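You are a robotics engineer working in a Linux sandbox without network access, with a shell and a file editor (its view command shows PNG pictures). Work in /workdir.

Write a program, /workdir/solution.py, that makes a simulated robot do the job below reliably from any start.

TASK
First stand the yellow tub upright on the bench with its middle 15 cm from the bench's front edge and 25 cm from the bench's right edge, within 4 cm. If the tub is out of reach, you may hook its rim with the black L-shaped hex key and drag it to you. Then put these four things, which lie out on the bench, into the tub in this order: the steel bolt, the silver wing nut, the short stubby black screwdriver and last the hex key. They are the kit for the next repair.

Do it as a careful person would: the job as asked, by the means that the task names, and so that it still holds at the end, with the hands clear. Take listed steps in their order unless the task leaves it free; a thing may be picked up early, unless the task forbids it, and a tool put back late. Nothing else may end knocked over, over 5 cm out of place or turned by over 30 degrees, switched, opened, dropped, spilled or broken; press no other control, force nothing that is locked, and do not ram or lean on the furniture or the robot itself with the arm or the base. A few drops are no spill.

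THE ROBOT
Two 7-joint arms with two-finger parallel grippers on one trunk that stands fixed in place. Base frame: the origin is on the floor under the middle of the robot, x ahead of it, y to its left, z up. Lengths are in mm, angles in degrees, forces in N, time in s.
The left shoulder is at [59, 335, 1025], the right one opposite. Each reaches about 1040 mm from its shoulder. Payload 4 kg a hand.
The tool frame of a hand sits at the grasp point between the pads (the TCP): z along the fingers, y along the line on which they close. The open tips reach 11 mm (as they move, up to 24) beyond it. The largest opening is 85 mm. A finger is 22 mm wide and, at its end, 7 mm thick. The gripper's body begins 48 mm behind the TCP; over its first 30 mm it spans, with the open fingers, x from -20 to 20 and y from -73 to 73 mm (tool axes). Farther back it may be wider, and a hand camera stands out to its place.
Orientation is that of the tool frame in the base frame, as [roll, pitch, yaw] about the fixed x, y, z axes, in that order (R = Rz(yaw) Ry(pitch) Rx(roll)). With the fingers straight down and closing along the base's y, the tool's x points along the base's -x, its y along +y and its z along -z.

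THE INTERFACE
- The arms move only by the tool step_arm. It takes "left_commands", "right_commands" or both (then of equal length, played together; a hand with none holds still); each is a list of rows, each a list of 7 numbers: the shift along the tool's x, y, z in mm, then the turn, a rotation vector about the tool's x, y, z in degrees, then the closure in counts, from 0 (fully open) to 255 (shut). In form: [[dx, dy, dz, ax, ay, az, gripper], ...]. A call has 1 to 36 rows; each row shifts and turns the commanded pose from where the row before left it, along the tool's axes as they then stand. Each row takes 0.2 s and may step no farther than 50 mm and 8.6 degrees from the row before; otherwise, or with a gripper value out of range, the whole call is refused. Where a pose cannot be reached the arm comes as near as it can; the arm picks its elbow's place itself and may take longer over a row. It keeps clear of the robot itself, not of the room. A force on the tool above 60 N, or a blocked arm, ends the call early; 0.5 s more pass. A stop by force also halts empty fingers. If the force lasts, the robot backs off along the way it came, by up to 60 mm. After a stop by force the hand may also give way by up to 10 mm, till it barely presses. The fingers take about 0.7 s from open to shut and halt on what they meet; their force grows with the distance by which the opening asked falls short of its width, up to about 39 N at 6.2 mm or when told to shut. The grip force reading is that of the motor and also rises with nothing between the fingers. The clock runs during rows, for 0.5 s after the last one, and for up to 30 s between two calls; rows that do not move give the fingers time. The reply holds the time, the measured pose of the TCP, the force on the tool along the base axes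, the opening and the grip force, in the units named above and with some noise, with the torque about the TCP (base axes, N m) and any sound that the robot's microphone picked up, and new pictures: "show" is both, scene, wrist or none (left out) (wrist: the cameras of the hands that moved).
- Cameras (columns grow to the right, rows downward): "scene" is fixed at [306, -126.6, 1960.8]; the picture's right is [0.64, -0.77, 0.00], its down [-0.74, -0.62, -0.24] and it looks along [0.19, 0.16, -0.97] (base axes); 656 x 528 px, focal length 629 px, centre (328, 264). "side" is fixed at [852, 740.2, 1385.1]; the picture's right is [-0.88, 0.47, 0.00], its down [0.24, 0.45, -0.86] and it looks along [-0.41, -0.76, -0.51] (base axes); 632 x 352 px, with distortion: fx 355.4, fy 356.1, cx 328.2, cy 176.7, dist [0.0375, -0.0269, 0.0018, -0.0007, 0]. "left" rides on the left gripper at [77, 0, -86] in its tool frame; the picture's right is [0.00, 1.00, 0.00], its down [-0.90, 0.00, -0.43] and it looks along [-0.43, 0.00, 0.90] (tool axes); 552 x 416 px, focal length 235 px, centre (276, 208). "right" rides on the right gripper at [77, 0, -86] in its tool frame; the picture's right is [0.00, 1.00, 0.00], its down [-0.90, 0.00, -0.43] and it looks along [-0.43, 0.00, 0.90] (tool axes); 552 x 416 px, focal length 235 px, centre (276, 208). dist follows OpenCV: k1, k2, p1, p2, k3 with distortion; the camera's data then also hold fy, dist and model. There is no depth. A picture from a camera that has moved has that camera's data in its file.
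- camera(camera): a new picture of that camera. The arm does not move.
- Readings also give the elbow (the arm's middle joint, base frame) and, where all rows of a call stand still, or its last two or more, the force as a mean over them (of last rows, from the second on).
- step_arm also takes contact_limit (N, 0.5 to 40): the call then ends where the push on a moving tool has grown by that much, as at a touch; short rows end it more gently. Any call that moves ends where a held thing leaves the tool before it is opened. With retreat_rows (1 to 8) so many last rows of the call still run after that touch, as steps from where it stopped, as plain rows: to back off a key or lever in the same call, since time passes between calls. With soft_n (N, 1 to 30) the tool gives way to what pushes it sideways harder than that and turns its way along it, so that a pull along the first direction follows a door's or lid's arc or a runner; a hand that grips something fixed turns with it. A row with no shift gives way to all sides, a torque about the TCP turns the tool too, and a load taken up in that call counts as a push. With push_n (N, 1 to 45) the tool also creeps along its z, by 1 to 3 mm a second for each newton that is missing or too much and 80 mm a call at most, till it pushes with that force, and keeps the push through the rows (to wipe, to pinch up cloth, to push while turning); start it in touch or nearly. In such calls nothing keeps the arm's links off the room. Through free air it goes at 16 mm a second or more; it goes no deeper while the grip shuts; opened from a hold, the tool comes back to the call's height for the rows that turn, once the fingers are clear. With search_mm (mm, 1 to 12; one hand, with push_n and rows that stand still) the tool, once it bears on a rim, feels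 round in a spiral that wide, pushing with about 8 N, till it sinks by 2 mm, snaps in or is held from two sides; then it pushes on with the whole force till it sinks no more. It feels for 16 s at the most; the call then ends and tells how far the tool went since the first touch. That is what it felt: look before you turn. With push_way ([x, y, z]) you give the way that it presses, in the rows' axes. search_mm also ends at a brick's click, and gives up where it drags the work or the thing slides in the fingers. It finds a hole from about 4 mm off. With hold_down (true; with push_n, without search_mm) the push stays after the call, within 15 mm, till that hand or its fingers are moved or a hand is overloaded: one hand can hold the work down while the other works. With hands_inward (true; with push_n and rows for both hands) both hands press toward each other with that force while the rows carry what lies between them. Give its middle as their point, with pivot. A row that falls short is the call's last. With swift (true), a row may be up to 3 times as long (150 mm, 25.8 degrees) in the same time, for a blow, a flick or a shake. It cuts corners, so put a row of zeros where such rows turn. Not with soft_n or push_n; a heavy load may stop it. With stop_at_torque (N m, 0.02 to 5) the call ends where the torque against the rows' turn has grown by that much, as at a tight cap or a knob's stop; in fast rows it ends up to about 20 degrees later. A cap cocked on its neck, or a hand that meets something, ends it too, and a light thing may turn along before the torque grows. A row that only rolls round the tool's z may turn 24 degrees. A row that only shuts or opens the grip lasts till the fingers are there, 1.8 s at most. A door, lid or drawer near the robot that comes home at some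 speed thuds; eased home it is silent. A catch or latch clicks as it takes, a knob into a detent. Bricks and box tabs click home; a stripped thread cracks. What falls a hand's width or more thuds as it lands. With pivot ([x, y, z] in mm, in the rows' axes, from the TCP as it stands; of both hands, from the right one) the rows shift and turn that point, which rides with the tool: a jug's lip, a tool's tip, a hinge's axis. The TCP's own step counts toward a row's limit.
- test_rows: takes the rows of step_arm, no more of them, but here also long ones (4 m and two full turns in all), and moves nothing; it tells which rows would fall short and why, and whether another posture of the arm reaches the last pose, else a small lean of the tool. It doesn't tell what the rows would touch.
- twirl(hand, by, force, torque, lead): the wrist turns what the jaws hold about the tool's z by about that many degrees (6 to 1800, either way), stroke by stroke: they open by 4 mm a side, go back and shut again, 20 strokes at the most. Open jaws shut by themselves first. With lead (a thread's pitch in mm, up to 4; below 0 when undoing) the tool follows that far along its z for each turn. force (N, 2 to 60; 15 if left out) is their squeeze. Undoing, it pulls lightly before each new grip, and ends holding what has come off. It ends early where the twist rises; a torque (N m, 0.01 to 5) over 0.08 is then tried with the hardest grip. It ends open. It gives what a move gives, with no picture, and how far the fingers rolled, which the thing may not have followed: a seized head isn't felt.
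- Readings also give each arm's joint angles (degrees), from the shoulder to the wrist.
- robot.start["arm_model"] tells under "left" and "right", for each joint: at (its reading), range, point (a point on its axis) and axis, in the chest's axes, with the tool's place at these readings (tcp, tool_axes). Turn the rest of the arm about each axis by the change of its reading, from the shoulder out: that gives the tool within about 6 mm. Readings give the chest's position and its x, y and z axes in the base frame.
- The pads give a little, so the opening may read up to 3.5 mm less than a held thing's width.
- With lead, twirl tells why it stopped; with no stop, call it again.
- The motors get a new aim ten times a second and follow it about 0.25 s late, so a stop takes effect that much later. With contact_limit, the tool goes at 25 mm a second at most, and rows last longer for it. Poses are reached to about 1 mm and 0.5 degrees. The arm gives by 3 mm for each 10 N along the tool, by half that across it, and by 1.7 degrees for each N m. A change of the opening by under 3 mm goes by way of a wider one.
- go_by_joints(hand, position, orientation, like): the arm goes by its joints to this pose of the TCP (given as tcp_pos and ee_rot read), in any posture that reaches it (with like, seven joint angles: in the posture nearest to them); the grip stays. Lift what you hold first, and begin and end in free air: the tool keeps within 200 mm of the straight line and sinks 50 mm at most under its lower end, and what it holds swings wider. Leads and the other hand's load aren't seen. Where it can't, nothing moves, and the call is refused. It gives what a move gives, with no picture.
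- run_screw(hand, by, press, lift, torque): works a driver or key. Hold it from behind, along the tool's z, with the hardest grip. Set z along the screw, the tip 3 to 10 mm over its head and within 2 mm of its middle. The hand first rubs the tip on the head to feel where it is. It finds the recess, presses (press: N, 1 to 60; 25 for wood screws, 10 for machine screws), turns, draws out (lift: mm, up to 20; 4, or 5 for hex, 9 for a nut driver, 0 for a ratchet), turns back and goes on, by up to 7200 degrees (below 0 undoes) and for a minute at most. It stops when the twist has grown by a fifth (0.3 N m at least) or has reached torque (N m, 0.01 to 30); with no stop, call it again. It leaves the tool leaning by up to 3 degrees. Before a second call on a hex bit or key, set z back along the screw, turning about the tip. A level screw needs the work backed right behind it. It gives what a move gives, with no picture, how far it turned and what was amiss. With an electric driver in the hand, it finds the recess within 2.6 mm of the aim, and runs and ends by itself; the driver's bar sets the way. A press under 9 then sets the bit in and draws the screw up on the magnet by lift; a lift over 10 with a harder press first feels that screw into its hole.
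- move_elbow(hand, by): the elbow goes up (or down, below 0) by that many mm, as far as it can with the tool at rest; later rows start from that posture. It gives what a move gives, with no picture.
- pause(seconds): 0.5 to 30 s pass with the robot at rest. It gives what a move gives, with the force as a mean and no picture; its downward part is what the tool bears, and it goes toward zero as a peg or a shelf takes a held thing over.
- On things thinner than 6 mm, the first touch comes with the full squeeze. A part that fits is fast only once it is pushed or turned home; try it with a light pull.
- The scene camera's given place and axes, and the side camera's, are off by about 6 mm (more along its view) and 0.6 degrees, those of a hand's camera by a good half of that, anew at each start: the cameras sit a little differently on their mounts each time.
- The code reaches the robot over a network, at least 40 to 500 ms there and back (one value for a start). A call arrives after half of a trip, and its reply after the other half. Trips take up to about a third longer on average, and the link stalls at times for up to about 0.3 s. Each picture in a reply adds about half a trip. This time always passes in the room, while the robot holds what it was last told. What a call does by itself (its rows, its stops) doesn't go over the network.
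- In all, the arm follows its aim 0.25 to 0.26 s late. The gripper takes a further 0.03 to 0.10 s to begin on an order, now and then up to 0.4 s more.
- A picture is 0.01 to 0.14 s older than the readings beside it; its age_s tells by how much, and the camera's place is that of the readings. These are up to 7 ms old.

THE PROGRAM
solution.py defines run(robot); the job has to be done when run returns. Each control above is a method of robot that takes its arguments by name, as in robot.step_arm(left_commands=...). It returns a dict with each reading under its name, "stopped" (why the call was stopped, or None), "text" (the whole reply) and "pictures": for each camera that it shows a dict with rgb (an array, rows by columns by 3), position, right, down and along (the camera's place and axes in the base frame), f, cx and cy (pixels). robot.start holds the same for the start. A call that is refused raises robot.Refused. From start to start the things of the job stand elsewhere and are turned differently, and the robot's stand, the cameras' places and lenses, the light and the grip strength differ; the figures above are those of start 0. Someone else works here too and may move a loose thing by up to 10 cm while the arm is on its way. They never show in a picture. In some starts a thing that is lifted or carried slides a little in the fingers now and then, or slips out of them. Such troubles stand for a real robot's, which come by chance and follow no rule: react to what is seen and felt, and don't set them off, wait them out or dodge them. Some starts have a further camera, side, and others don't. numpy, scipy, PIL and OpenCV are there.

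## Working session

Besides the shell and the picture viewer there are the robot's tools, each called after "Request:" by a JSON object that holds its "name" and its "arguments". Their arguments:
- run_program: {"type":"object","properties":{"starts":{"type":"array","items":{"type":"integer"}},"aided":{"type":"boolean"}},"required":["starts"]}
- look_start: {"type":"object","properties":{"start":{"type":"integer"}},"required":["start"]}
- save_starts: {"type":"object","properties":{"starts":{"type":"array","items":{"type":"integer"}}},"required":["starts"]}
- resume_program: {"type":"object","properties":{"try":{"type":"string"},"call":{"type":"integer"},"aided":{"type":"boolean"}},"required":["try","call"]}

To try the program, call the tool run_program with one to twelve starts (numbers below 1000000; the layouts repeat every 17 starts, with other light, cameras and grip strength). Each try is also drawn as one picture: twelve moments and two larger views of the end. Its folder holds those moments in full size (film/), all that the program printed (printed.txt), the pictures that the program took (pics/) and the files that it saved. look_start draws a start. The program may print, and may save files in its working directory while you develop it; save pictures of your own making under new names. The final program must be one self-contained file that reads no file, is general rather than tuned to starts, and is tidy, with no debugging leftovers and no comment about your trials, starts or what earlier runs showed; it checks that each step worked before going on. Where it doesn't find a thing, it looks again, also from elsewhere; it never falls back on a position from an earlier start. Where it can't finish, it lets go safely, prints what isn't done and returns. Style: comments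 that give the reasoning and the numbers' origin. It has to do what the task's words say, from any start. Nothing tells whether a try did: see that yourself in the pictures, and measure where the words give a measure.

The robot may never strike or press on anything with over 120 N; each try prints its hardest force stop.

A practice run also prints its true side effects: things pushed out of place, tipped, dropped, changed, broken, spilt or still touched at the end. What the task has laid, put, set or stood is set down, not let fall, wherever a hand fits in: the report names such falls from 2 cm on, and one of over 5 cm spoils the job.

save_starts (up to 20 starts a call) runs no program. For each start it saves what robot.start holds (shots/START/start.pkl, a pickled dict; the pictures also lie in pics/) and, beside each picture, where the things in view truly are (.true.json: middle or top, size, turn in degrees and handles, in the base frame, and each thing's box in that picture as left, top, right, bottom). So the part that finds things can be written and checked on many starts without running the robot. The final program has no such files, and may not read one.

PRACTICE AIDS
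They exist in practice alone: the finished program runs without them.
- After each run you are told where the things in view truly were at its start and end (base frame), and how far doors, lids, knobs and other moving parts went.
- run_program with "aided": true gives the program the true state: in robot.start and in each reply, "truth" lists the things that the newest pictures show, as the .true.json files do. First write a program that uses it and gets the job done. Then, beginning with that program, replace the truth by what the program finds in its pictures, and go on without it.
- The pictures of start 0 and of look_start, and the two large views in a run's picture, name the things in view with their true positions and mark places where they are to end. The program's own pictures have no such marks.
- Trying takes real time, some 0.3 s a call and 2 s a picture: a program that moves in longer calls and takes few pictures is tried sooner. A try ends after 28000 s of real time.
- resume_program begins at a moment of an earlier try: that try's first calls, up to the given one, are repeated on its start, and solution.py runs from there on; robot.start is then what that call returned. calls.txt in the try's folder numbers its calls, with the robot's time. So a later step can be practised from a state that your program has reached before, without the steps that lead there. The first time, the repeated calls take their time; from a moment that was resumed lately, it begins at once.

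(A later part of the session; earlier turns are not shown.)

Request:
{"name": "run_program", "arguments": {"starts": [1,2,3,4,5,6], "aided": true}}

```text
start 1: the program ran to its end; ended at 215 s after 84 calls; force stops 0; side effects: none; picture: runs/007_start1/film.png
truly, at the start (base frame, mm): parts tub middle [758.0, -255.0, 835.0], turned 86.0 degrees; bolt middle [483.0, 80.0, 809.0], turned -100.0 degrees; wing nut middle [543.0, 227.0, 810.0], turned -64.0 degrees; stubby screwdriver middle [426.0, -202.0, 816.0], turned 103.0 degrees; large hex key middle [418.0, 348.0, 804.0], turned -60.0 degrees
truly, at the end (base frame, mm): parts tub middle [458.0, -49.0, 835.0], turned 180.0 degrees; bolt middle [463.0, 15.0, 812.0], turned 1.0 degrees; wing nut middle [459.0, -25.0, 814.0], turned 13.0 degrees; stubby screwdriver middle [447.0, -71.0, 821.0], turned 68.0 degrees; large hex key middle [477.0, -59.0, 809.0], turned 124.0 degrees; heater lead middle [645.0, 622.0, 805.0]; heater plug middle [664.0, 487.0, 832.0], turned 104.0 degrees; thermostat middle [670.0, 550.0, 828.0], turned -90.0 degrees
truly, parts that move: fan lock ring turns from 0 (shut) to 360 (open) degrees: 360 at the start, 360 to 360 on the way, 360 at the end; fan rotor turns from 0 (shut) to 360 (open) degrees: -0 at the start, -0 to -0 on the way, -0 at the end; sensor housing slides from 0 (shut) to 0 (open) mm: 0 at the start, 0 to 0 on the way, 0 at the end; power button slides from 0 (shut) to 1 (open) mm: -0 at the start, -0 to -0 on the way, -0 at the end; heater lock ring turns from 0 (shut) to 360 (open) degrees: 0 at the start, 0 to 0 on the way, 0 at the end; settings button slides from 0 (shut) to 1 (open) mm: -0 at the start, -0 to -0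 on the way, -0 at the end; down arrow button slides from 0 (shut) to 1 (open) mm: -0 at the start, -0 to -0 on the way, -0 at the end; up arrow button slides from 0 (shut) to 1 (open) mm: -0 at the start, -0 to -0 on the way, -0 at the end
e []
193.4 large hex key close left [408. 331. 825.] 120 -> [404.2, 329.7, 825.6] w 8.7 39.4 [-0.8, 0.9, 1.1] [0.07, -0.02, 0.38] []
195.6 large hex key lift left [408. 331. 910.] 120 -> [405.1, 329.6, 909.7] w 8.7 39.7 [0.6, -0.1, -1.1] [-0.24, -0.08, -0.26] []
    truth moved large hex key [415.0, 346.0, 804.0] -> [415.0, 346.0, 888.0] -60.0 0 [884.0, 892.0]
202.3 large hex key carry left [458. -54. 910.] 279 -> [455.4, -56.1, 910.6] w 8.7 40.2 [0.5, 0.0, 0.5] [0.09, -0.47, -0.31] []
    truth moved large hex key [415.0, 346.0, 888.0] -> [440.0, -67.0, 889.0] 99.0 0 [885.0, 893.0]
203.5 large hex key set left [458. -54. 823.] 279 -> [455.8, -56.4, 910.9] w 0.0 30.0 [0.3, -0.1, -0.8] None ['stopped in row 1 (left hand): the held thing left the tool; the commanded pose is now the measured one']
    truth moved bolt [461.0, 4.0, 813.0] -> [463.0, 15.0, 812.0] 1.0 60 [799.0, 826.0]
    truth moved large hex key [440.0, -67.0, 889.0] -> [477.0, -59.0, 809.0] 124.0 142 [783.0, 836.0]
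205.1 large hex key open left [456. -56. 912.] 279 -> [455.5, -56.3, 911.6] w 10.1 0.1 [0.8, 0.2, 0.2] [-0.16, -0.23, 0.25] []
206.6 large hex key out left [458. -54. 920.] 279 -> [457.8, -54.5, 920.4] w 10.1 0.1 [-0.1, -0.3, 0.2] [0.27, 0.24, 0.15] []
208.8 large hex key check left [415.  -7. 980.] -44 -> [414.5, -6.2, 979.2] w 84.6 0.1 [0.0, 0.1, 0.8] [-0.22, -0.23, 0.4] []
210.2 up left [414.  -6. 979.] -44 -> [414.7, -5.2, 978.3] w 84.6 0.0 [-0.4, 0.4, -0.4] [0.03, 0.1, 0.26] []
214.4 park left [ 300.  560. 1050.] 43 -> [298.9, 562.7, 1046.8] w 85.2 0.0 [0.3, 0.4, -1.1] [-0.34, 0.79, 0.04] []

start 2: the program ran to its end; ended at 208 s after 90 calls; force stops 0; side effects: none; picture: runs/007_start2/film.png
truly, at the start (base frame, mm): parts tub middle [746.0, -235.0, 835.0], turned -91.0 degrees; bolt middle [574.0, 198.0, 809.0], turned -86.0 degrees; wing nut middle [386.0, 238.0, 810.0], turned 133.0 degrees; stubby screwdriver middle [458.0, -216.0, 816.0], turned -34.0 degrees; large hex key middle [454.0, 154.0, 804.0], turned 28.0 degrees
truly, at the end (base frame, mm): parts tub middle [461.0, -50.0, 835.0], turned 0.0 degrees; bolt middle [466.0, -104.0, 813.0], turned 0.0 degrees; wing nut middle [460.0, -76.0, 814.0], turned -180.0 degrees; stubby screwdriver middle [470.0, -29.0, 821.0], turned -109.0 degrees; large hex key middle [463.0, -36.0, 809.0], turned -80.0 degrees; heater lead middle [645.0, 622.0, 805.0]; heater plug middle [664.0, 487.0, 832.0], turned 104.0 degrees; thermostat middle [670.0, 550.0, 828.0], turned -90.0 degrees
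truly, parts that move: fan lock ring turns from 0 (shut) to 360 (open) degrees: 360 at the start, 360 to 360 on the way, 360 at the end; fan rotor turns from 0 (shut) to 360 (open) degrees: -0 at the start, -0 to -0 on the way, -0 at the end; sensor housing slides from 0 (shut) to 0 (open) mm: 0 at the start, 0 to 0 on the way, 0 at the end; power button slides from 0 (shut) to 1 (open) mm: -0 at the start, -0 to -0 on the way, -0 at the end; heater lock ring turns from 0 (shut) to 360 (open) degrees: 0 at the start, 0 to 0 on the way, 0 at the end; settings button slides from 0 (shut) to 1 (open) mm: -0 at the start, -0 to -0 on the way, -0 at the end; down arrow button slides from 0 (shut) to 1 (open) mm: -0 at the start, -0 to -0 on the way, -0 at the end; up arrow button slides from 0 (shut) to 1 (open) mm: -0 at the start, -0 to -0 on the way, -0 at the end
4 0.1 [0.1, 0.1, 0.0] None []
189.0 large hex key close left [535. 106. 825.] 28 -> [533.3, 105.1, 824.2] w 9.0 42.6 [0.5, -0.4, 1.5] [0.08, -0.39, 1.14] []
190.9 large hex key lift left [535. 106. 910.] 28 -> [533.7, 105.7, 909.1] w 9.0 43.3 [0.2, -0.2, -0.5] [-0.23, 0.26, -0.17] []
    truth moved large hex key [518.0, 117.0, 804.0] -> [519.0, 117.0, 889.0] 28.0 1 [885.0, 893.0]
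195.0 large hex key carry left [460. -46. 910.] -80 -> [459.3, -46.3, 909.0] w 9.0 43.0 [0.2, 0.6, -1.6] [-0.07, -0.51, -0.46] []
    truth moved large hex key [519.0, 117.0, 889.0] -> [475.0, -35.0, 888.0] -80.0 0 [884.0, 892.0]
198.2 large hex key set left [460. -46. 823.] -80 -> [458.5, -45.9, 852.9] w 9.0 42.9 [-0.1, -1.2, 0.7] None ['stopped in row 3 (left hand): the force on the tool changed ']
    truth moved large hex key [475.0, -35.0, 888.0] -> [474.0, -35.0, 832.0] -80.0 0 [828.0, 836.0]
199.6 large hex key open left [458. -46. 854.] -80 -> [458.6, -45.8, 853.8] w 18.4 0.1 [0.6, 0.3, 0.8] [-0.06, -0.17, 0.09] []
    truth moved large hex key [474.0, -35.0, 832.0] -> [463.0, -36.0, 809.0] -80.0 25 [789.0, 829.0]
201.1 large hex key out left [460. -46. 920.] -80 -> [459.3, -45.8, 921.1] w 18.4 0.1 [-0.2, -0.2, 0.9] [-0.04, 0.28, 0.77] []
203.1 large hex key check left [417.  -9. 980.] -44 -> [416.9, -9.1, 980.2] w 84.9 0.1 [-0.6, 0.1, -0.2] [-0.19, 0.16, 0.0] []
204.3 up left [417.  -9. 980.] -44 -> [417.0, -9.1, 980.0] w 84.9 0.0 [-0.6, -0.3, 0.3] [-0.15, 0.02, -0.15] []
208.3 park left [ 300.  560. 1050.] 43 -> [300.4, 559.7, 1049.5] w 84.9 0.0 [-0.2, -0.2, 1.1] [-0.15, 0.66, 0.52] []

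start 3: the program ran to its end; ended at 207 s after 83 calls; force stops 0; side effects: none; picture: runs/007_start3/film.png
truly, at the start (base frame, mm): parts tub middle [775.0, -203.0, 835.0], turned -90.0 degrees; bolt middle [564.0, 97.0, 809.0], turned 107.0 degrees; wing nut middle [408.0, 294.0, 810.0], turned -143.0 degrees; stubby screwdriver middle [396.0, -235.0, 816.0], turned 86.0 degrees; large hex key middle [586.0, 232.0, 804.0], turned -134.0 degrees
truly, at the end (base frame, mm): parts tub middle [512.0, -50.0, 835.0], turned 0.0 degrees; bolt middle [505.0, -103.0, 813.0], turned 178.0 degrees; wing nut middle [514.0, -75.0, 814.0], turned -178.0 degrees; stubby screwdriver middle [525.0, -28.0, 821.0], turned -110.0 degrees; large hex key middle [514.0, -30.0, 809.0], turned -78.0 degrees
truly, parts that move: fan lock ring turns from 0 (shut) to 360 (open) degrees: 360 at the start, 360 to 360 on the way, 360 at the end; bottom right small parts cabinet drawer slides from 0 (shut) to 125 (open) mm: 0 at the start, 0 to 0 on the way, 0 at the end; fan rotor turns from 0 (shut) to 360 (open) degrees: -0 at the start, -0 to -0 on the way, -0 at the end; power button slides from 0 (shut) to 1 (open) mm: -0 at the start, -0 to -0 on the way, -0 at the end; heater lock ring turns from 0 (shut) to 360 (open) degrees: 0 at the start, 0 to 0 on the way, 0 at the end; settings button slides from 0 (shut) to 1 (open) mm: -0 at the start, -0 to -0 on the way, -0 at the end; down arrow button slides from 0 (shut) to 1 (open) mm: -0 at the start, -0 to -0 on the way, -0 at the end; up arrow button slides from 0 (shut) to 1 (open) mm: -0 at the start, -0 to -0 on the way, -0 at the end
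]
    truth moved large hex key [585.0, 232.0, 804.0] -> [587.0, 233.0, 888.0] -135.0 0 [885.0, 892.0]
192.5 large hex key carry left [510. -46. 910.] -80 -> [508.2, -47.2, 910.8] w 9.0 39.2 [-0.1, 0.0, 0.1] [0.1, -0.36, -0.25] []
    truth moved large hex key [587.0, 233.0, 888.0] -> [523.0, -32.0, 890.0] -81.0 0 [886.0, 893.0]
196.3 large hex key set left [510. -46. 823.] -80 -> [508.3, -46.5, 842.7] w 9.0 38.7 [-0.7, 0.3, 0.3] None ['stopped in row 3 (left hand): the force on the tool changed ']
    truth moved parts tub [510.0, -51.0, 835.0] -> [516.0, -51.0, 835.0] -2.0 0 [800.0, 870.0]
    truth moved wing nut [508.0, -76.0, 814.0] -> [514.0, -77.0, 814.0] 179.0 0 [804.0, 823.0]
    truth moved large hex key [523.0, -32.0, 890.0] -> [523.0, -31.0, 822.0] -81.0 0 [818.0, 825.0]
197.8 large hex key open left [508. -46. 844.] -80 -> [508.5, -46.9, 844.2] w 18.4 0.2 [-0.3, -0.4, 1.1] [0.21, -0.35, 0.22] []
    truth moved parts tub [516.0, -51.0, 835.0] -> [512.0, -50.0, 835.0] 0.0 0 [800.0, 870.0]
    truth moved large hex key [523.0, -31.0, 822.0] -> [515.0, -30.0, 809.0] -78.0 25 [789.0, 829.0]
199.3 large hex key out left [510. -46. 920.] -80 -> [510.8, -46.2, 919.6] w 18.4 0.1 [0.8, -0.5, 0.0] [0.16, 0.18, 0.87] []
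201.6 large hex key check left [464. -12. 980.] -41 -> [464.6, -13.4, 979.3] w 85.0 0.0 [1.0, 0.2, -0.2] [-0.28, 0.45, 0.37] []
203.0 up left [465. -13. 979.] -41 -> [464.1, -14.2, 979.0] w 85.0 0.0 [-0.5, 0.2, 0.3] [-0.1, -0.22, -0.38] []
207.3 park left [ 300.  560. 1050.] 43 -> [298.3, 558.2, 1050.9] w 85.0 0.0 [-0.4, -0.1, -0.9] [-0.1, 0.85, 0.29] []

start 4: the program ran to its end; ended at 213 s after 89 calls; force stops 0; side effects: none; picture: runs/007_start4/film.png
truly, at the start (base frame, mm): parts tub middle [779.0, -201.0, 835.0], turned -61.0 degrees; bolt middle [421.0, 212.0, 809.0], turned -47.0 degrees; wing nut middle [554.0, 188.0, 810.0], turned -27.0 degrees; stubby screwdriver middle [519.0, -253.0, 816.0], turned 39.0 degrees; large hex key middle [578.0, 314.0, 804.0], turned -124.0 degrees; fan plug middle [666.0, 264.0, 807.0], turned 11.0 degrees; fan lock ring middle [665.0, 275.0, 808.0], turned to 360.0 degrees (shut 0.0, open 360.0)
truly, at the end (base frame, mm): parts tub middle [517.0, -51.0, 835.0], turned -2.0 degrees; bolt middle [521.0, -105.0, 813.0], turned 0.0 degrees; wing nut middle [518.0, -77.0, 814.0], turned -1.0 degrees; stubby screwdriver middle [529.0, -29.0, 821.0], turned -109.0 degrees; large hex key middle [523.0, -33.0, 809.0], turned -83.0 degrees
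truly, parts that move: fan lock ring turns from 0 (shut) to 360 (open) degrees: 360 at the start, 360 to 360 on the way, 360 at the end; bottom right small parts cabinet drawer slides from 0 (shut) to 125 (open) mm: 0 at the start, 0 to 0 on the way, 0 at the end; fan rotor turns from 0 (shut) to 360 (open) degrees: -0 at the start, -0 to -0 on the way, -0 at the end; third right small parts cabinet drawer slides from 0 (shut) to 125 (open) mm: 0 at the start, 0 to 0 on the way, 0 at the end; power button slides from 0 (shut) to 1 (open) mm: -0 at the start, -0 to -0 on the way, -0 at the end; heater lock ring turns from 0 (shut) to 360 (open) degrees: 0 at the start, 0 to 0 on the way, 0 at the end; settings button slides from 0 (shut) to 1 (open) mm: -0 at the start, -0 to -0 on the way, -0 at the end; down arrow button slides from 0 (shut) to 1 (open) mm: -0 at the start, -0 to -0 on the way, -0 at the end
198.9 large hex key carry left [512. -46. 910.] -80 -> [510.8, -45.6, 910.7] w 8.5 44.7 [0.1, 0.7, -0.5] [-0.15, -0.36, -0.4] []
    truth moved large hex key [579.0, 314.0, 889.0] -> [526.0, -33.0, 890.0] -80.0 0 [886.0, 894.0]
202.2 large hex key set left [512. -46. 823.] -80 -> [512.1, -45.2, 850.8] w 8.5 45.1 [0.1, -0.4, -0.8] None ['stopped in row 3 (left hand): the force on the tool changed ']
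    truth moved parts tub [512.0, -51.0, 835.0] -> [517.0, -52.0, 835.0] -2.0 0 [800.0, 870.0]
    truth moved bolt [517.0, -105.0, 813.0] -> [521.0, -106.0, 813.0] 0.0 0 [804.0, 821.0]
    truth moved wing nut [512.0, -76.0, 814.0] -> [517.0, -77.0, 814.0] -1.0 0 [804.0, 823.0]
    truth moved stubby screwdriver [521.0, -29.0, 821.0] -> [527.0, -30.0, 821.0] -110.0 2 [803.0, 839.0]
    truth moved large hex key [526.0, -33.0, 890.0] -> [527.0, -32.0, 830.0] -80.0 0 [826.0, 834.0]
203.6 large hex key open left [512. -45. 852.] -80 -> [513.0, -45.6, 852.5] w 17.2 0.2 [0.6, 0.2, -0.7] [0.17, -0.07, -0.05] []
    truth moved large hex key [527.0, -32.0, 830.0] -> [523.0, -33.0, 809.0] -83.0 24 [790.0, 828.0]
205.1 large hex key out left [512. -46. 920.] -80 -> [512.3, -46.5, 922.2] w 17.2 0.0 [-0.6, 0.5, 0.8] [-0.05, 0.06, 0.45] []
207.3 large hex key check left [466. -12. 980.] -40 -> [466.5, -11.8, 982.0] w 85.3 0.1 [1.1, -0.7, 0.2] [-0.06, -0.05, 0.0] []
208.6 up left [466. -12. 982.] -40 -> [467.6, -12.2, 983.9] w 85.3 0.1 [0.5, -0.5, 0.8] [-0.51, 0.06, 0.22] []
212.6 park left [ 300.  560. 1050.] 43 -> [298.9, 559.1, 1050.8] w 85.3 0.0 [-0.1, 0.3, -1.2] [-0.15, 0.6, 0.21] []

start 5: the program ran to its end; ended at 222 s after 93 calls; force stops 0; side effects: none; picture: runs/007_start5/film.png
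truly, at the start (base frame, mm): parts tub middle [686.0, -190.0, 835.0], turned -8.0 degrees; bolt middle [619.0, 224.0, 809.0], turned 21.0 degrees; wing nut middle [536.0, 418.0, 810.0], turned 32.0 degrees; stubby screwdriver middle [452.0, -216.0, 816.0], turned -117.0 degrees; large hex key middle [459.0, 183.0, 804.0], turned 177.0 degrees; fan plug middle [716.0, 264.0, 807.0], turned 11.0 degrees; fan lock ring middle [715.0, 275.0, 808.0], turned to 360.0 degrees (shut 0.0, open 360.0)
truly, at the end (base frame, mm): parts tub middle [559.0, -52.0, 835.0], turned 0.0 degrees; bolt middle [562.0, -105.0, 813.0], turned -1.0 degrees; wing nut middle [559.0, -76.0, 815.0], turned 2.0 degrees; stubby screwdriver middle [567.0, -30.0, 820.0], turned -109.0 degrees; large hex key middle [565.0, -37.0, 809.0], turned -80.0 degrees
truly, parts that move: fan lock ring turns from 0 (shut) to 360 (open) degrees: 360 at the start, 360 to 360 on the way, 360 at the end; heater lock ring turns from 0 (shut) to 360 (open) degrees: 0 at the start, 0 to 0 on the way, 0 at the end; sensor housing slides from 0 (shut) to 0 (open) mm: 0 at the start, 0 to 0 on the way, 0 at the end; fan rotor turns from 0 (shut) to 360 (open) degrees: -0 at the start, -0 to -0 on the way, -0 at the end; unit button slides from 0 (shut) to 2 (open) mm: -0 at the start, -0 to -0 on the way, -0 at the end
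, 824.2] w 8.9 35.9 [-0.2, -0.2, 1.0] [0.38, 0.05, 1.18] []
200.9 large hex key lift left [450. 199. 910.] 357 -> [449.8, 198.7, 908.9] w 8.9 36.0 [-0.5, 0.4, -0.5] [0.09, -0.02, -0.24] []
    truth moved large hex key [459.0, 182.0, 803.0] -> [461.0, 181.0, 888.0] 176.0 0 [884.0, 892.0]
205.0 large hex key carry left [559. -47. 910.] 100 -> [558.2, -47.1, 908.4] w 8.9 35.9 [0.7, 1.0, -0.3] [-0.13, -0.31, -0.38] []
    truth moved large hex key [461.0, 181.0, 888.0] -> [573.0, -32.0, 888.0] -81.0 0 [884.0, 891.0]
208.4 large hex key set left [559. -47. 823.] 100 -> [557.2, -47.1, 850.7] w 8.9 36.0 [0.3, 0.3, -0.1] None ['stopped in row 3 (left hand): the force on the tool changed ']
    truth moved large hex key [573.0, -32.0, 888.0] -> [572.0, -32.0, 830.0] -81.0 0 [826.0, 834.0]
209.9 large hex key open left [557. -47. 852.] 100 -> [557.8, -47.3, 852.7] w 18.5 0.0 [0.5, -0.7, 1.6] [0.13, -0.33, 0.97] []
    truth moved wing nut [563.0, -76.0, 814.0] -> [559.0, -76.0, 815.0] 2.0 11 [802.0, 828.0]
    truth moved large hex key [572.0, -32.0, 830.0] -> [565.0, -37.0, 809.0] -80.0 19 [792.0, 825.0]
211.4 large hex key out left [559. -47. 920.] 100 -> [559.6, -48.1, 920.3] w 18.5 0.3 [-0.5, -0.1, -0.1] [-0.19, -0.05, 0.78] []
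216.3 large hex key check left [512. -15. 980.] -38 -> [512.3, -16.2, 981.9] w 85.1 0.1 [0.3, -0.1, -1.4] [-0.26, -0.18, 0.42] []
217.7 up left [512. -16. 982.] -38 -> [513.2, -16.3, 983.7] w 85.1 0.0 [-0.5, 0.5, -0.1] [0.04, 0.14, 0.34] []
222.0 park left [ 300.  560. 1050.] 43 -> [297.1, 559.8, 1055.6] w 85.1 0.0 [0.1, 0.4, -0.3] [-0.31, 0.6, 0.08] []

start 6: the program ran to its end; ended at 270 s after 125 calls; force stops 4, the hardest at 70 N; side effects: none; picture: runs/007_start6/film.png
truly, at the start (base frame, mm): parts tub middle [848.0, -176.0, 835.0], turned 89.0 degrees; work bench top [800.0, 600.0, 800.0], turned -90.0 degrees; bolt middle [693.0, -77.0, 809.0], turned -58.0 degrees; wing nut middle [517.0, 276.0, 810.0], turned -107.0 degrees; stubby screwdriver middle [515.0, -149.0, 816.0], turned 80.0 degrees; large hex key middle [630.0, 249.0, 804.0], turned -164.0 degrees; fan plug middle [716.0, 314.0, 807.0], turned 11.0 degrees; fan lock ring middle [715.0, 325.0, 808.0], turned to 360.0 degrees (shut 0.0, open 360.0)
truly, at the end (base frame, mm): parts tub middle [599.0, -47.0, 835.0], turned -158.0 degrees; work bench top [800.0, 600.0, 800.0], turned -90.0 degrees; bolt middle [582.0, 4.0, 811.0], turned 22.0 degrees; wing nut middle [586.0, -23.0, 814.0], turned -157.0 degrees; stubby screwdriver middle [600.0, -69.0, 820.0], turned 92.0 degrees; large hex key middle [631.0, -45.0, 809.0], turned 131.0 degrees
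truly, parts that move: fan lock ring turns from 0 (shut) to 360 (open) degrees: 360 at the start, 360 to 360 on the way, 360 at the end; heater lock ring turns from 0 (shut) to 360 (open) degrees: 0 at the start, 0 to 0 on the way, 0 at the end; sensor housing slides from 0 (shut) to 0 (open) mm: 0 at the start, 0 to 0 on the way, 0 at the end; bottom right small parts cabinet drawer slides from 0 (shut) to 125 (open) mm: 0 at the start, 0 to 0 on the way, 0 at the end; third right small parts cabinet drawer slides from 0 (shut) to 125 (open) mm: 0 at the start, 0 to 0 on the way, 0 at the end; fan rotor turns from 0 (shut) to 360 (open) degrees: -0 at the start, -0 to -0 on the way, -0 at the end; unit button slides from 0 (shut) to 2 (open) mm: -0 at the start, -0 to -0 on the way, -0 at the end
at 70 N']
    truth moved large hex key [589.0, 413.0, 804.0] -> [591.0, 411.0, 888.0] -172.0 180 [884.0, 891.0]
255.8 large hex key carry left [601. -52. 910.] -57 -> [601.8, -50.2, 908.5] w 8.8 24.9 [0.0, -0.3, -0.9] [0.16, -0.45, -0.23] ['stops so far: 4, the hardest at 70 N']
    truth moved large hex key [591.0, 411.0, 888.0] -> [622.0, -50.0, 887.0] 123.0 180 [883.0, 891.0]
259.2 large hex key set left [601. -52. 823.] -57 -> [601.3, -52.1, 853.4] w 8.8 24.9 [0.2, -0.1, 0.4] None ['stops so far: 4, the hardest at 70 N', 'stopped in row 3 (left hand): the force on the tool changed ']
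    truth moved large hex key [622.0, -50.0, 887.0] -> [622.0, -52.0, 832.0] 123.0 180 [828.0, 836.0]
260.7 large hex key open left [601. -52. 854.] -57 -> [601.1, -50.9, 854.8] w 17.9 0.0 [-0.3, 0.5, -0.3] [-0.2, 0.04, -0.1] ['stops so far: 4, the hardest at 70 N']
    truth moved large hex key [622.0, -52.0, 832.0] -> [631.0, -45.0, 809.0] 131.0 163 [793.0, 824.0]
262.3 large hex key out left [601. -52. 920.] -57 -> [600.5, -51.1, 919.2] w 17.9 0.1 [0.1, 0.2, -0.4] [-0.07, 0.08, 0.77] ['stops so far: 4, the hardest at 70 N']
264.0 large hex key check left [550. -12. 980.] -35 -> [549.7, -11.4, 979.9] w 85.1 0.0 [-0.2, -0.6, 0.3] [-0.35, 0.83, 0.3] ['stops so far: 4, the hardest at 70 N']
265.4 up left [550. -11. 980.] -35 -> [549.8, -10.3, 980.6] w 85.1 0.0 [0.0, -0.6, -0.9] [-0.02, -0.05, -0.18] ['stops so far: 4, the hardest at 70 N']
269.7 park left [ 300.  560. 1050.] 43 -> [299.8, 562.0, 1049.0] w 85.1 0.0 [0.0, -0.1, 0.5] [-0.4, 0.91, 0.5] ['stops so far: 4, the hardest at 70 N']
```

```bash
cd /workdir; grep -h "left the tool\|stopped in row.*[^ ]'\]" runs/007_*/printed.txt | grep -v "changed '" | cut -c1-420; echo; grep -A1 "hex key" runs/007_start2/printed.txt | head -14| cut -c1-160; echo; grep -v "survey\| up \|park\| check \| look " runs/007_start6/printed.txt | sed "s/'stops so far[^']*'//" | cut -c1-135 | head -90
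```

```text
67.7 tub set right [507. -50. 855.] 90 -> [507.9, -47.8, 866.3] w 3.0 35.1 [-0.3, 0.5, -0.1] None ['stopped in row 2 (right hand): the force on the tool changed']
168.0 stubby screwdriver set right [458. -54. 831.] -290 -> [456.5, -55.8, 837.1] w 5.8 38.6 [-0.2, 1.1, -0.5] None ['stopped in row 3 (right hand): the force on the tool changed']
203.5 large hex key set left [458. -54. 823.] 279 -> [455.8, -56.4, 910.9] w 0.0 30.0 [0.3, -0.1, -0.8] None ['stopped in row 1 (left hand): the held thing left the tool; the commanded pose is now the measured one']
62.0 tub set right [507. -50. 855.] 450 -> [506.7, -50.7, 867.5] w 3.0 38.1 [0.3, 0.0, -0.2] None ['stopped in row 2 (right hand): the force on the tool changed']
155.0 stubby screwdriver set right [463. -46. 831.] 70 -> [461.0, -45.5, 838.0] w 5.9 41.3 [0.2, -0.1, 0.1] None ['stopped in row 3 (right hand): the force on the tool changed']
62.5 tub set right [558. -50. 855.] 450 -> [557.2, -50.1, 868.6] w 2.9 34.3 [0.4, -0.1, -1.7] None ['stopped in row 2 (right hand): the force on the tool changed']
161.4 stubby screwdriver set right [513. -46. 831.] 70 -> [512.9, -45.0, 840.5] w 5.9 37.5 [0.3, -0.7, -0.5] None ['stopped in row 3 (right hand): the force on the tool changed']
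60.7 tub set right [462. -50. 855.] 450 -> [462.5, -50.4, 867.8] w 2.7 40.4 [0.2, -0.6, 0.0] None ['stopped in row 2 (right hand): the force on the tool changed']
151.2 stubby screwdriver set right [513. -46. 831.] -110 -> [512.3, -45.2, 835.3] w 6.3 43.6 [0.1, 0.3, 0.6] None ['stopped in row 3 (right hand): the force on the tool changed']
179.2 up left [559. 315. 930.] -2 -> [558.0, 314.4, 834.2] w 0.3 36.4 [-0.3, 0.0, 1.0] None ['stopped in row 3 (left hand): the held thing left the tool; the commanded pose is now the measured one']
57.5 tub set right [512. -50. 855.] 450 -> [511.7, -50.4, 870.4] w 2.6 31.5 [0.5, -0.3, -0.7] None ['stopped in row 2 (right hand): the force on the tool changed']
166.2 stubby screwdriver set right [562. -48. 831.] 70 -> [559.5, -43.9, 835.5] w 6.0 35.1 [-0.1, 0.0, 0.8] None ['stopped in row 3 (right hand): the force on the tool changed']
190.2 up left [448. 199. 930.] -19 -> [448.1, 199.1, 856.7] w 0.0 28.1 [-0.2, -1.1, 0.0] None ['stopped in row 3 (left hand): the held thing left the tool; the commanded pose is now the measured one']
57.3 tub set right [608.  -0. 855.] 90 -> [608.5, -1.3, 894.5] w 3.5 20.5 [-0.6, 0.4, 1.3] None ['stopped in row 1 (right hand): the force on the tool changed']
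71.7 bolt down right [527.  -3. 826.] 0 -> [527.3, -2.3, 835.8] w 29.9 0.1 [-0.8, 0.9, 1.0] None ['stopped in row 1 (right hand): the force on the tool changed']
74.5 up right [529.  -3. 930.] 35 -> [527.5, -4.1, 846.0] w 0.0 19.8 [-0.1, -0.2, 3.9] None ['stopped in row 3 (right hand): the held thing left the tool; the commanded pose is now the measured one']
80.4 bolt low right [485. -57. 850.] 26 -> [488.9, -54.3, 902.9] w 51.3 5.2 [-0.1, -0.4, 10.5] None ['stops so far: 1, the hardest at 68 N', 'stopped in row 3 (right hand): the force on the tool passed its limit at 68 N (the readings are from after the stop); the commanded pose is now the measured one']
81.5 bolt down right [485. -57. 826.] 26 -> [488.0, -54.6, 906.3] w 27.5 0.9 [-1.0, 0.1, 2.7] None ['stops so far: 1, the hardest at 68 N', 'stopped in row 1 (right hand): the force on the tool changed']
82.7 bolt close right [485. -57. 826.] 26 -> [490.3, -50.0, 906.3] w 0.1 15.0 [-1.3, 0.9, 2.6] None ['stops so far: 2, the hardest at 68 N', 'stopped in row 3 (right hand): the force on the tool passed its limit at 61 N (the readings are from after the stop); the commanded pose is now the measured one']
83.8 up right [490. -50. 930.] 33 -> [491.3, -51.0, 917.0] w 0.1 20.2 [0.6, 0.4, 0.6] None ['stops so far: 2, the hardest at 68 N', 'stopped in row 3 (right hand): the held thing left the tool; the commanded pose is now the measured one']
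88.3 bolt low right [487. -51. 850.] 24 -> [495.1, -46.6, 894.8] w 66.0 3.2 [0.9, 0.8, 4.1] None ['stops so far: 3, the hardest at 68 N', 'stopped in row 3 (right hand): the force on the tool passed its limit at 68 N (the readings are from after the stop); the commanded pose is now the measured one']
89.3 bolt down right [487. -51. 826.] 24 -> [495.0, -46.3, 897.9] w 30.4 0.1 [1.1, -0.5, 1.9] None ['stops so far: 3, the hardest at 68 N', 'stopped in row 1 (right hand): the force on the tool changed']
90.5 bolt close right [487. -51. 826.] 24 -> [493.9, -33.4, 892.5] w 7.7 14.9 [-0.3, -0.2, -3.5] None ['stops so far: 4, the hardest at 70 N', 'stopped in row 3 (right hand): the force on the tool passed its limit at 70 N (the readings are from after the stop); the commanded pose is now the measured one']
97.0 bolt set right [508.  14. 824.] 30 -> [510.5, 12.6, 862.1] w 0.0 19.5 [0.2, 0.1, 0.0] None ['stops so far: 4, the hardest at 70 N', 'stopped in row 2 (right hand): the force on the tool changed']
120.3 bolt set right [580.  -0. 824.] 23 -> [578.6, 0.6, 828.4] w 9.9 25.2 [0.0, -0.1, -0.2] None ['stops so far: 4, the hardest at 70 N', 'stopped in row 3 (right hand): the force on the tool changed']
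188.2 stubby screwdriver set right [598. -53. 831.] -267 -> [602.5, -52.6, 838.1] w 5.7 24.6 [-0.7, -0.3, -0.4] None ['stops so far: 4, the hardest at 70 N', 'stopped in row 3 (right hand): the force on the tool changed']
225.8 large hex key lift left [582. 343. 910.] 21 -> [584.0, 342.0, 910.6] w 0.0 19.9 [0.0, 0.1, -0.4] [-0.08, 0.1, 0.38] ['stops so far: 4, the hardest at 70 N', 'stopped in row 7 (left hand): the held thing left the tool; the commanded pose is now the measured one']
238.4 large hex key lift left [584. 367. 910.] 20 -> [584.2, 367.3, 909.6] w 0.2 19.9 [0.6, -0.3, -0.7] [-0.42, 0.08, 0.58] ['stops so far: 4, the hardest at 70 N', 'stopped in row 7 (left hand): the held thing left the tool; the commanded pose is now the measured one']

169.8 large hex key look left [418. 171. 930.] -25 -> [415.5, 169.2, 930.0] w 85.1 0.1 [0.0, -0.4, -0.5] [-0.21, -0.17, -0.17] []
172.4 large hex key pre left [471. 143. 900.] 28 -> [470.3, 142.6, 899.7] w 85.1 0.0 [0.2, 0.5, 1.9] [0.14, -0.09, -0.06] []
173.9 large hex key low left [471. 143. 850.] 28 -> [469.3, 143.1, 849.5] w 28.0 0.0 [-0.4, 0.6, -0.2] [-0.13, -0.28, -0.63] []
    truth moved large hex key [454.0, 154.0, 804.0] -> [518.0, 117.0, 804.0] 28.0 0 [800.0, 807.0]
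175.5 large hex key down left [471. 143. 825.] 28 -> [469.6, 143.5, 824.6] w 28.0 0.0 [-0.2, -0.3, -0.3] None []
177.5 large hex key close left [471. 143. 825.] 28 -> [469.7, 143.5, 824.7] w 0.1 33.4 [0.6, -0.8, -0.5] [0.09, -0.04, -0.04] []
180.1 up left [470. 144. 930.] -25 -> [468.3, 143.2, 929.6] w 0.1 33.0 [-0.2, 1.0, 0.0] [-0.01, -0.25, 0.05] []
181.3 large hex key look left [482. 134. 930.] -25 -> [480.6, 133.7, 929.5] w 84.7 0.2 [1.0, 0.4, 0.2] [0.38, 0.22, -0.02] []
183.9 large hex key pre left [535. 106. 900.] 28 -> [534.1, 105.7, 898.6] w 84.7 0.1 [0.2, 0.1, -0.3] [-0.02, 0.02, 0.03] []
185.3 large hex key low left [535. 106. 850.] 28 -> [533.5, 106.0, 848.4] w 28.4 0.1 [-0.9, -0.2, -0.6] [0.06, 0.02, -0.42] []
187.0 large hex key down left [535. 106. 825.] 28 -> [533.5, 105.7, 823.8] w 28.4 0.1 [0.1, 0.1, 0.0] None []
189.0 large hex key close left [535. 106. 825.] 28 -> [533.3, 105.1, 824.2] w 9.0 42.6 [0.5, -0.4, 1.5] [0.08, -0.39, 1.14] []
190.9 large hex key lift left [535. 106. 910.] 28 -> [533.7, 105.7, 909.1] w 9.0 43.3 [0.2, -0.2, -0.5] [-0.23, 0.26, -0.17] []
    truth moved large hex key [518.0, 117.0, 804.0] -> [519.0, 117.0, 889.0] 28.0 1 [885.0, 893.0]

goal [560.   0.]
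tub grasp (np.float64(35.920394535816705), -1, 0, 20)
44.9 tub pre right [ 847. -223.  915.] -1 -> [848.6, -224.1, 915.7] w 39.8 0.1 [0.2, 0.0, -0.4] [0.42, -0.53, -0.16] []
47.9 tub down right [ 847. -223.  864.] -1 -> [848.2, -224.4, 864.7] w 39.8 0.1 [-0.5, -0.4, 0.3] None []
50.0 tub close right [ 847. -223.  864.] -1 -> [848.4, -223.7, 866.2] w 3.2 20.2 [-0.4, 0.7, 2.4] [-0.39, 0.49, 1.83] []
51.7 tub lift right [ 847. -223.  905.] -1 -> [847.6, -223.3, 905.2] w 3.2 20.3 [-0.3, -0.1, -0.8] [-0.14, 0.13, -0.72] []
    truth moved parts tub [848.0, -176.0, 836.0] -> [847.0, -178.0, 848.0] 88.0 5 [809.0, 887.0]
55.7 tub carry right [608.  -0. 905.] 90 -> [608.2, -1.7, 904.7] w 2.9 20.5 [1.2, 0.7, -0.7] [0.26, 0.6, -0.02] []
    truth moved parts tub [847.0, -178.0, 848.0] -> [561.0, -3.0, 850.0] -180.0 2 [813.0, 887.0]
    truth moved bolt [693.0, -77.0, 809.0] -> [536.0, -4.0, 809.0] -2.0 0 [800.0, 817.0]
57.3 tub set right [608.  -0. 855.] 90 -> [608.5, -1.3, 894.5] w 3.5 20.5 [-0.6, 0.4, 1.3] None ['stopped in row 1 (right hand): the fo
    truth moved parts tub [561.0, -3.0, 850.0] -> [558.0, -4.0, 845.0] -179.0 4 [806.0, 884.0]
    truth moved bolt [536.0, -4.0, 809.0] -> [530.0, -4.0, 809.0] 0.0 0 [800.0, 817.0]
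58.8 tub open right [608.  -1. 894.] 90 -> [608.6, -1.4, 894.6] w 30.0 0.1 [-0.3, 0.1, 0.3] [0.06, 0.04, 0.12] []
{'name': 'parts tub', 'centre': [559.0, -6.0, 844.0], 'size': [100.0, 160.0, 70.0], 'yaw': 180.0, 'tilt': 7, 'foot_top_z': [799.0, 890.
68.1 bolt pre right [527.  -3. 900.] 0 -> [525.5, -2.1, 900.5] w 85.1 0.0 [1.1, 0.0, -1.1] [0.29, 0.19, 0.07] []
69.8 bolt low right [527.  -3. 850.] 0 -> [527.1, -2.6, 849.9] w 30.4 0.4 [0.1, -0.5, 0.4] [0.44, -0.15, -0.2] []
    truth moved parts tub [559.0, -6.0, 844.0] -> [531.0, -37.0, 844.0] -151.0 8 [799.0, 889.0]
    truth moved bolt [530.0, -3.0, 809.0] -> [497.0, -45.0, 809.0] 25.0 10 [798.0, 820.0]
71.7 bolt down right [527.  -3. 826.] 0 -> [527.3, -2.3, 835.8] w 29.9 0.1 [-0.8, 0.9, 1.0] None ['stopped in row 1 (right hand): the f
    truth moved parts tub [531.0, -37.0, 844.0] -> [528.0, -34.0, 845.0] -151.0 7 [799.0, 890.0]
73.4 bolt close right [527.  -3. 826.] 0 -> [528.8, -3.2, 834.6] w 0.0 15.0 [-0.2, -0.4, 13.4] [0.28, -1.14, 12.4] []
    truth moved parts tub [528.0, -34.0, 845.0] -> [530.0, -20.0, 843.0] -152.0 6 [799.0, 887.0]
    truth moved parts tub [532.0, -20.0, 842.0] -> [518.0, -43.0, 844.0] -151.0 10 [799.0, 889.0]
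    truth moved bolt [496.0, -46.0, 809.0] -> [488.0, -56.0, 809.0] 26.0 11 [798.0, 820.0]
78.1 bolt pre right [485. -57. 900.] 26 -> [485.4, -59.7, 898.5] w 85.0 0.2 [-0.4, -0.2, -0.4] [0.04, 0.25, 0.23] []
80.4 bolt low right [485. -57. 850.] 26 -> [488.9, -54.3, 902.9] w 51.3 5.2 [-0.1, -0.4, 10.5] None [, 'stopped in row 3 (right hand): 
    truth moved parts tub [520.0, -43.0, 844.0] -> [528.0, -41.0, 844.0] -153.0 4 [805.0, 883.0]
81.5 bolt down right [485. -57. 826.] 26 -> [488.0, -54.6, 906.3] w 27.5 0.9 [-1.0, 0.1, 2.7] None [, 'stopped in row 1 (right hand): t
82.7 bolt close right [485. -57. 826.] 26 -> [490.3, -50.0, 906.3] w 0.1 15.0 [-1.3, 0.9, 2.6] None [, 'stopped in row 3 (right hand): 
    truth moved parts tub [528.0, -40.0, 844.0] -> [532.0, -33.0, 843.0] -150.0 5 [803.0, 883.0]
    truth moved bolt [491.0, -54.0, 809.0] -> [490.0, -50.0, 809.0] 24.0 11 [798.0, 820.0]
86.9 bolt pre right [487. -51. 900.] 24 -> [488.1, -50.5, 899.5] w 85.4 0.1 [0.4, -0.4, -0.7] [0.16, 0.63, -0.58] []
88.3 bolt low right [487. -51. 850.] 24 -> [495.1, -46.6, 894.8] w 66.0 3.2 [0.9, 0.8, 4.1] None [, 'stopped in row 3 (right hand): the
    truth moved parts tub [534.0, -31.0, 842.0] -> [554.0, -26.0, 842.0] -146.0 6 [799.0, 885.0]
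    truth moved bolt [490.0, -50.0, 809.0] -> [496.0, -50.0, 809.0] 23.0 6 [799.0, 819.0]
89.3 bolt down right [487. -51. 826.] 24 -> [495.0, -46.3, 897.9] w 30.4 0.1 [1.1, -0.5, 1.9] None [, 'stopped in row 1 (right hand): t
    truth moved parts tub [554.0, -26.0, 842.0] -> [564.0, -38.0, 848.0] -146.0 10 [799.0, 897.0]
    truth moved bolt [496.0, -50.0, 809.0] -> [507.0, -66.0, 807.0] 25.0 59 [793.0, 822.0]
90.5 bolt close right [487. -51. 826.] 24 -> [493.9, -33.4, 892.5] w 7.7 14.9 [-0.3, -0.2, -3.5] None [, 'stopped in row 3 (right hand)
    truth moved parts tub [564.0, -38.0, 848.0] -> [595.0, -46.0, 840.0] -158.0 6 [800.0, 880.0]
    truth moved bolt [507.0, -66.0, 807.0] -> [522.0, -70.0, 807.0] 25.0 60 [793.0, 822.0]
92.0 bolt lift right [487. -51. 910.] 24 -> [489.5, -52.4, 910.2] w 0.0 19.0 [-0.5, 0.3, 0.9] [-0.14, -0.15, 0.16] []
93.8 bolt carry right [508.  14. 910.] 30 -> [510.5, 12.2, 911.0] w 0.0 19.1 [0.6, 0.7, 0.0] [0.48, 0.26, 0.14] []
97.0 bolt set right [508.  14. 824.] 30 -> [510.5, 12.6, 862.1] w 0.0 19.5 [0.2, 0.1, 0.0] None [, 'stopped in row 2 (right hand): the 
    truth moved parts tub [596.0, -46.0, 840.0] -> [598.0, -46.0, 835.0] -158.0 0 [800.0, 870.0]
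98.5 bolt open right [510.  13. 863.] 30 -> [510.5, 12.3, 863.3] w 10.1 0.0 [-0.2, -0.7, -0.8] [0.03, 0.04, 0.18] []
100.0 bolt out right [508.  14. 920.] 30 -> [509.0, 13.9, 919.8] w 10.1 0.1 [0.8, -1.0, -0.4] [-0.24, 0.15, 0.33] []
106.3 bolt pre right [519. -71. 900.] 25 -> [518.2, -72.9, 897.4] w 84.8 0.0 [-0.1, -0.6, -0.2] [0.45, 0.37, -0.34] []
107.9 bolt low right [519. -71. 850.] 25 -> [518.1, -71.4, 848.8] w 29.8 0.0 [-0.3, 0.5, -0.7] [0.11, -0.22, -0.52] []
109.7 bolt down right [519. -71. 826.] 25 -> [518.6, -72.4, 823.4] w 29.8 0.1 [0.4, 0.8, 0.0] None []
111.8 bolt close right [519. -71. 826.] 25 -> [518.8, -72.5, 824.1] w 9.9 24.9 [0.1, -0.3, 2.9] [-0.05, 0.11, 1.63] []
113.9 bolt lift right [519. -71. 910.] 25 -> [518.2, -70.9, 910.3] w 9.9 24.7 [0.3, -1.3, -0.2] [0.15, -0.24, 0.34] []
    truth moved bolt [523.0, -72.0, 807.0] -> [523.0, -71.0, 893.0] 21.0 60 [879.0, 908.0]
115.9 bolt carry right [580.  -0. 910.] 23 -> [579.2, 0.4, 909.5] w 9.9 24.7 [-0.1, -0.4, -0.4] [0.0, 0.17, -0.22] []
    truth moved bolt [523.0, -71.0, 893.0] -> [584.0, 0.0, 893.0] 19.0 60 [878.0, 907.0]
120.3 bolt set right [580.  -0. 824.] 23 -> [578.6, 0.6, 828.4] w 9.9 25.2 [0.0, -0.1, -0.2] None [, 'stopped in row 3 (right hand): th
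    truth moved bolt [584.0, 0.0, 893.0] -> [583.0, 1.0, 811.0] 19.0 60 [797.0, 826.0]
121.9 bolt open right [579.   1. 829.] 23 -> [578.8, 0.3, 829.5] w 19.6 0.1 [0.4, -0.8, -0.5] [0.02, -0.3, 0.03] []
123.7 bolt out right [580.  -0. 920.] 23 -> [580.9, -0.8, 921.1] w 19.6 0.1 [-0.3, -0.2, -0.5] [-0.17, -0.02, 0.46] []
138.9 wing nut pre left [517. 276. 900.] 73 -> [514.2, 275.9, 900.5] w 85.2 0.0 [0.0, -0.1, -0.6] [0.62, -0.39, 0.27] []
140.5 wing nut low left [517. 276. 850.] 73 -> [513.5, 275.7, 850.8] w 34.4 0.1 [-0.4, 0.8, 0.0] [-0.29, -0.27, -0.2] []
142.2 wing nut down left [517. 276. 826.] 73 -> [513.4, 275.5, 826.6] w 34.4 0.1 [0.1, -0.1, 0.5] None []
144.4 wing nut close left [517. 276. 826.] 73 -> [513.2, 275.5, 826.4] w 12.2 24.8 [-0.2, 0.1, -0.1] [0.05, -0.16, -0.08] []
    truth moved wing nut [517.0, 276.0, 810.0] -> [513.0, 277.0, 810.0] -107.0 0 [800.0, 819.0]
146.4 wing nut lift left [517. 276. 911.] 73 -> [512.5, 276.1, 911.3] w 12.2 24.9 [0.4, 0.2, -0.6] [-0.14, -0.09, -0.02] []
    truth moved wing nut [513.0, 277.0, 810.0] -> [513.0, 277.0, 894.0] -107.0 0 [885.0, 904.0]
150.2 wing nut carry left [589. -24. 911.] 23 -> [584.2, -24.0, 911.3] w 12.2 24.4 [-0.1, 0.4, -0.3] [0.05, -0.49, 0.1] []
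    truth moved wing nut [513.0, 277.0, 894.0] -> [586.0, -23.0, 894.0] -157.0 0 [885.0, 904.0]
154.7 wing nut set left [589. -24. 824.] 23 -> [583.1, -23.8, 830.4] w 12.2 24.4 [0.9, 1.4, 0.4] None [, 'stopped in row 3 (left hand):
    truth moved wing nut [586.0, -23.0, 894.0] -> [584.0, -23.0, 814.0] -157.0 0 [804.0, 823.0]
156.2 wing nut open left [583. -24. 831.] 23 -> [583.0, -24.7, 832.6] w 22.0 0.1 [-0.6, 0.3, -0.3] [-0.26, -0.28, -0.11] []
158.0 wing nut out left [589. -24. 920.] 23 -> [590.2, -22.1, 922.7] w 22.0 0.1 [-0.2, -0.8, 0.1] [-0.18, 0.33, 0.45] []
174.3 stubby screwdriver pre right [ 518. -131.  900.] 80 -> [521.5, -131.3, 901.5] w 85.2 0.1 [0.2, 0.4, 0.5] [-0.13, 0.27, 0.21] []
175.9 stubby screwdriver low right [ 518. -131.  850.] 80 -> [519.9, -131.5, 852.1] w 30.1 0.0 [-0.1, 0.6, -0.5] [-0.25, -0.12, -0.83] 
177.5 stubby screwdriver down right [ 518. -131.  833.] 80 -> [520.4, -132.2, 834.6] w 30.1 0.0 [0.2, -0.1, 0.0] None []
179.6 stubby screwdriver close right [ 518. -131.  833.] 80 -> [520.3, -131.9, 834.9] w 5.7 24.1 [-0.7, 0.6, 0.6] [-0.37, 0.29, 0.27] [
181.7 stubby screwdriver lift right [ 518. -131.  918.] 80 -> [521.5, -131.6, 917.8] w 5.7 24.1 [0.1, -0.2, -1.1] [-0.02, -0.18, -0.79]
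    truth moved stubby screwdriver [518.0, -149.0, 817.0] -> [519.0, -148.0, 900.0] 79.0 8 [881.0, 919.0]
183.9 stubby screwdriver carry right [598. -53. 918.] -267 -> [601.1, -54.2, 917.4] w 5.7 24.2 [0.1, 0.2, -1.2] [-0.03, 0.49, -0.49] []
    truth moved stubby screwdriver [519.0, -148.0, 900.0] -> [602.0, -71.0, 899.0] 92.0 8 [880.0, 918.0]
188.2 stubby screwdriver set right [598. -53. 831.] -267 -> [602.5, -52.6, 838.1] w 5.7 24.6 [-0.7, -0.3, -0.4] None [, 'stopped in row
    truth moved stubby screwdriver [602.0, -71.0, 899.0] -> [604.0, -70.0, 821.0] 92.0 11 [798.0, 843.0]
189.7 stubby screwdriver open right [602. -53. 839.] -267 -> [602.7, -52.6, 839.8] w 14.7 0.1 [0.0, 0.0, 0.1] [0.36, 0.05, -0.05] []
191.5 stubby screwdriver out right [598. -53. 920.] -267 -> [597.4, -52.2, 922.3] w 14.7 0.1 [-0.4, 0.8, 0.2] [-0.27, -0.2, 0.34] []
206.9 large hex key pre left [616. 263. 900.] 16 -> [616.1, 262.8, 900.5] w 85.2 0.2 [0.0, 0.4, 0.1] [-0.01, 0.16, 0.06] []
208.6 large hex key low left [616. 263. 850.] 16 -> [615.2, 261.7, 850.9] w 28.3 0.1 [0.7, 0.3, 0.3] [0.29, -0.2, -0.39] []
    truth moved large hex key [630.0, 249.0, 804.0] -> [598.0, 330.0, 804.0] -159.0 0 [800.0, 807.0]
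210.4 large hex key down left [616. 263. 825.] 16 -> [615.8, 261.7, 825.8] w 28.3 0.1 [0.0, -0.4, -0.3] None []
212.5 large hex key close left [616. 263. 825.] 16 -> [615.8, 261.7, 825.8] w 0.0 20.2 [-0.4, 0.1, -0.1] [0.08, -0.13, -0.01] []
```

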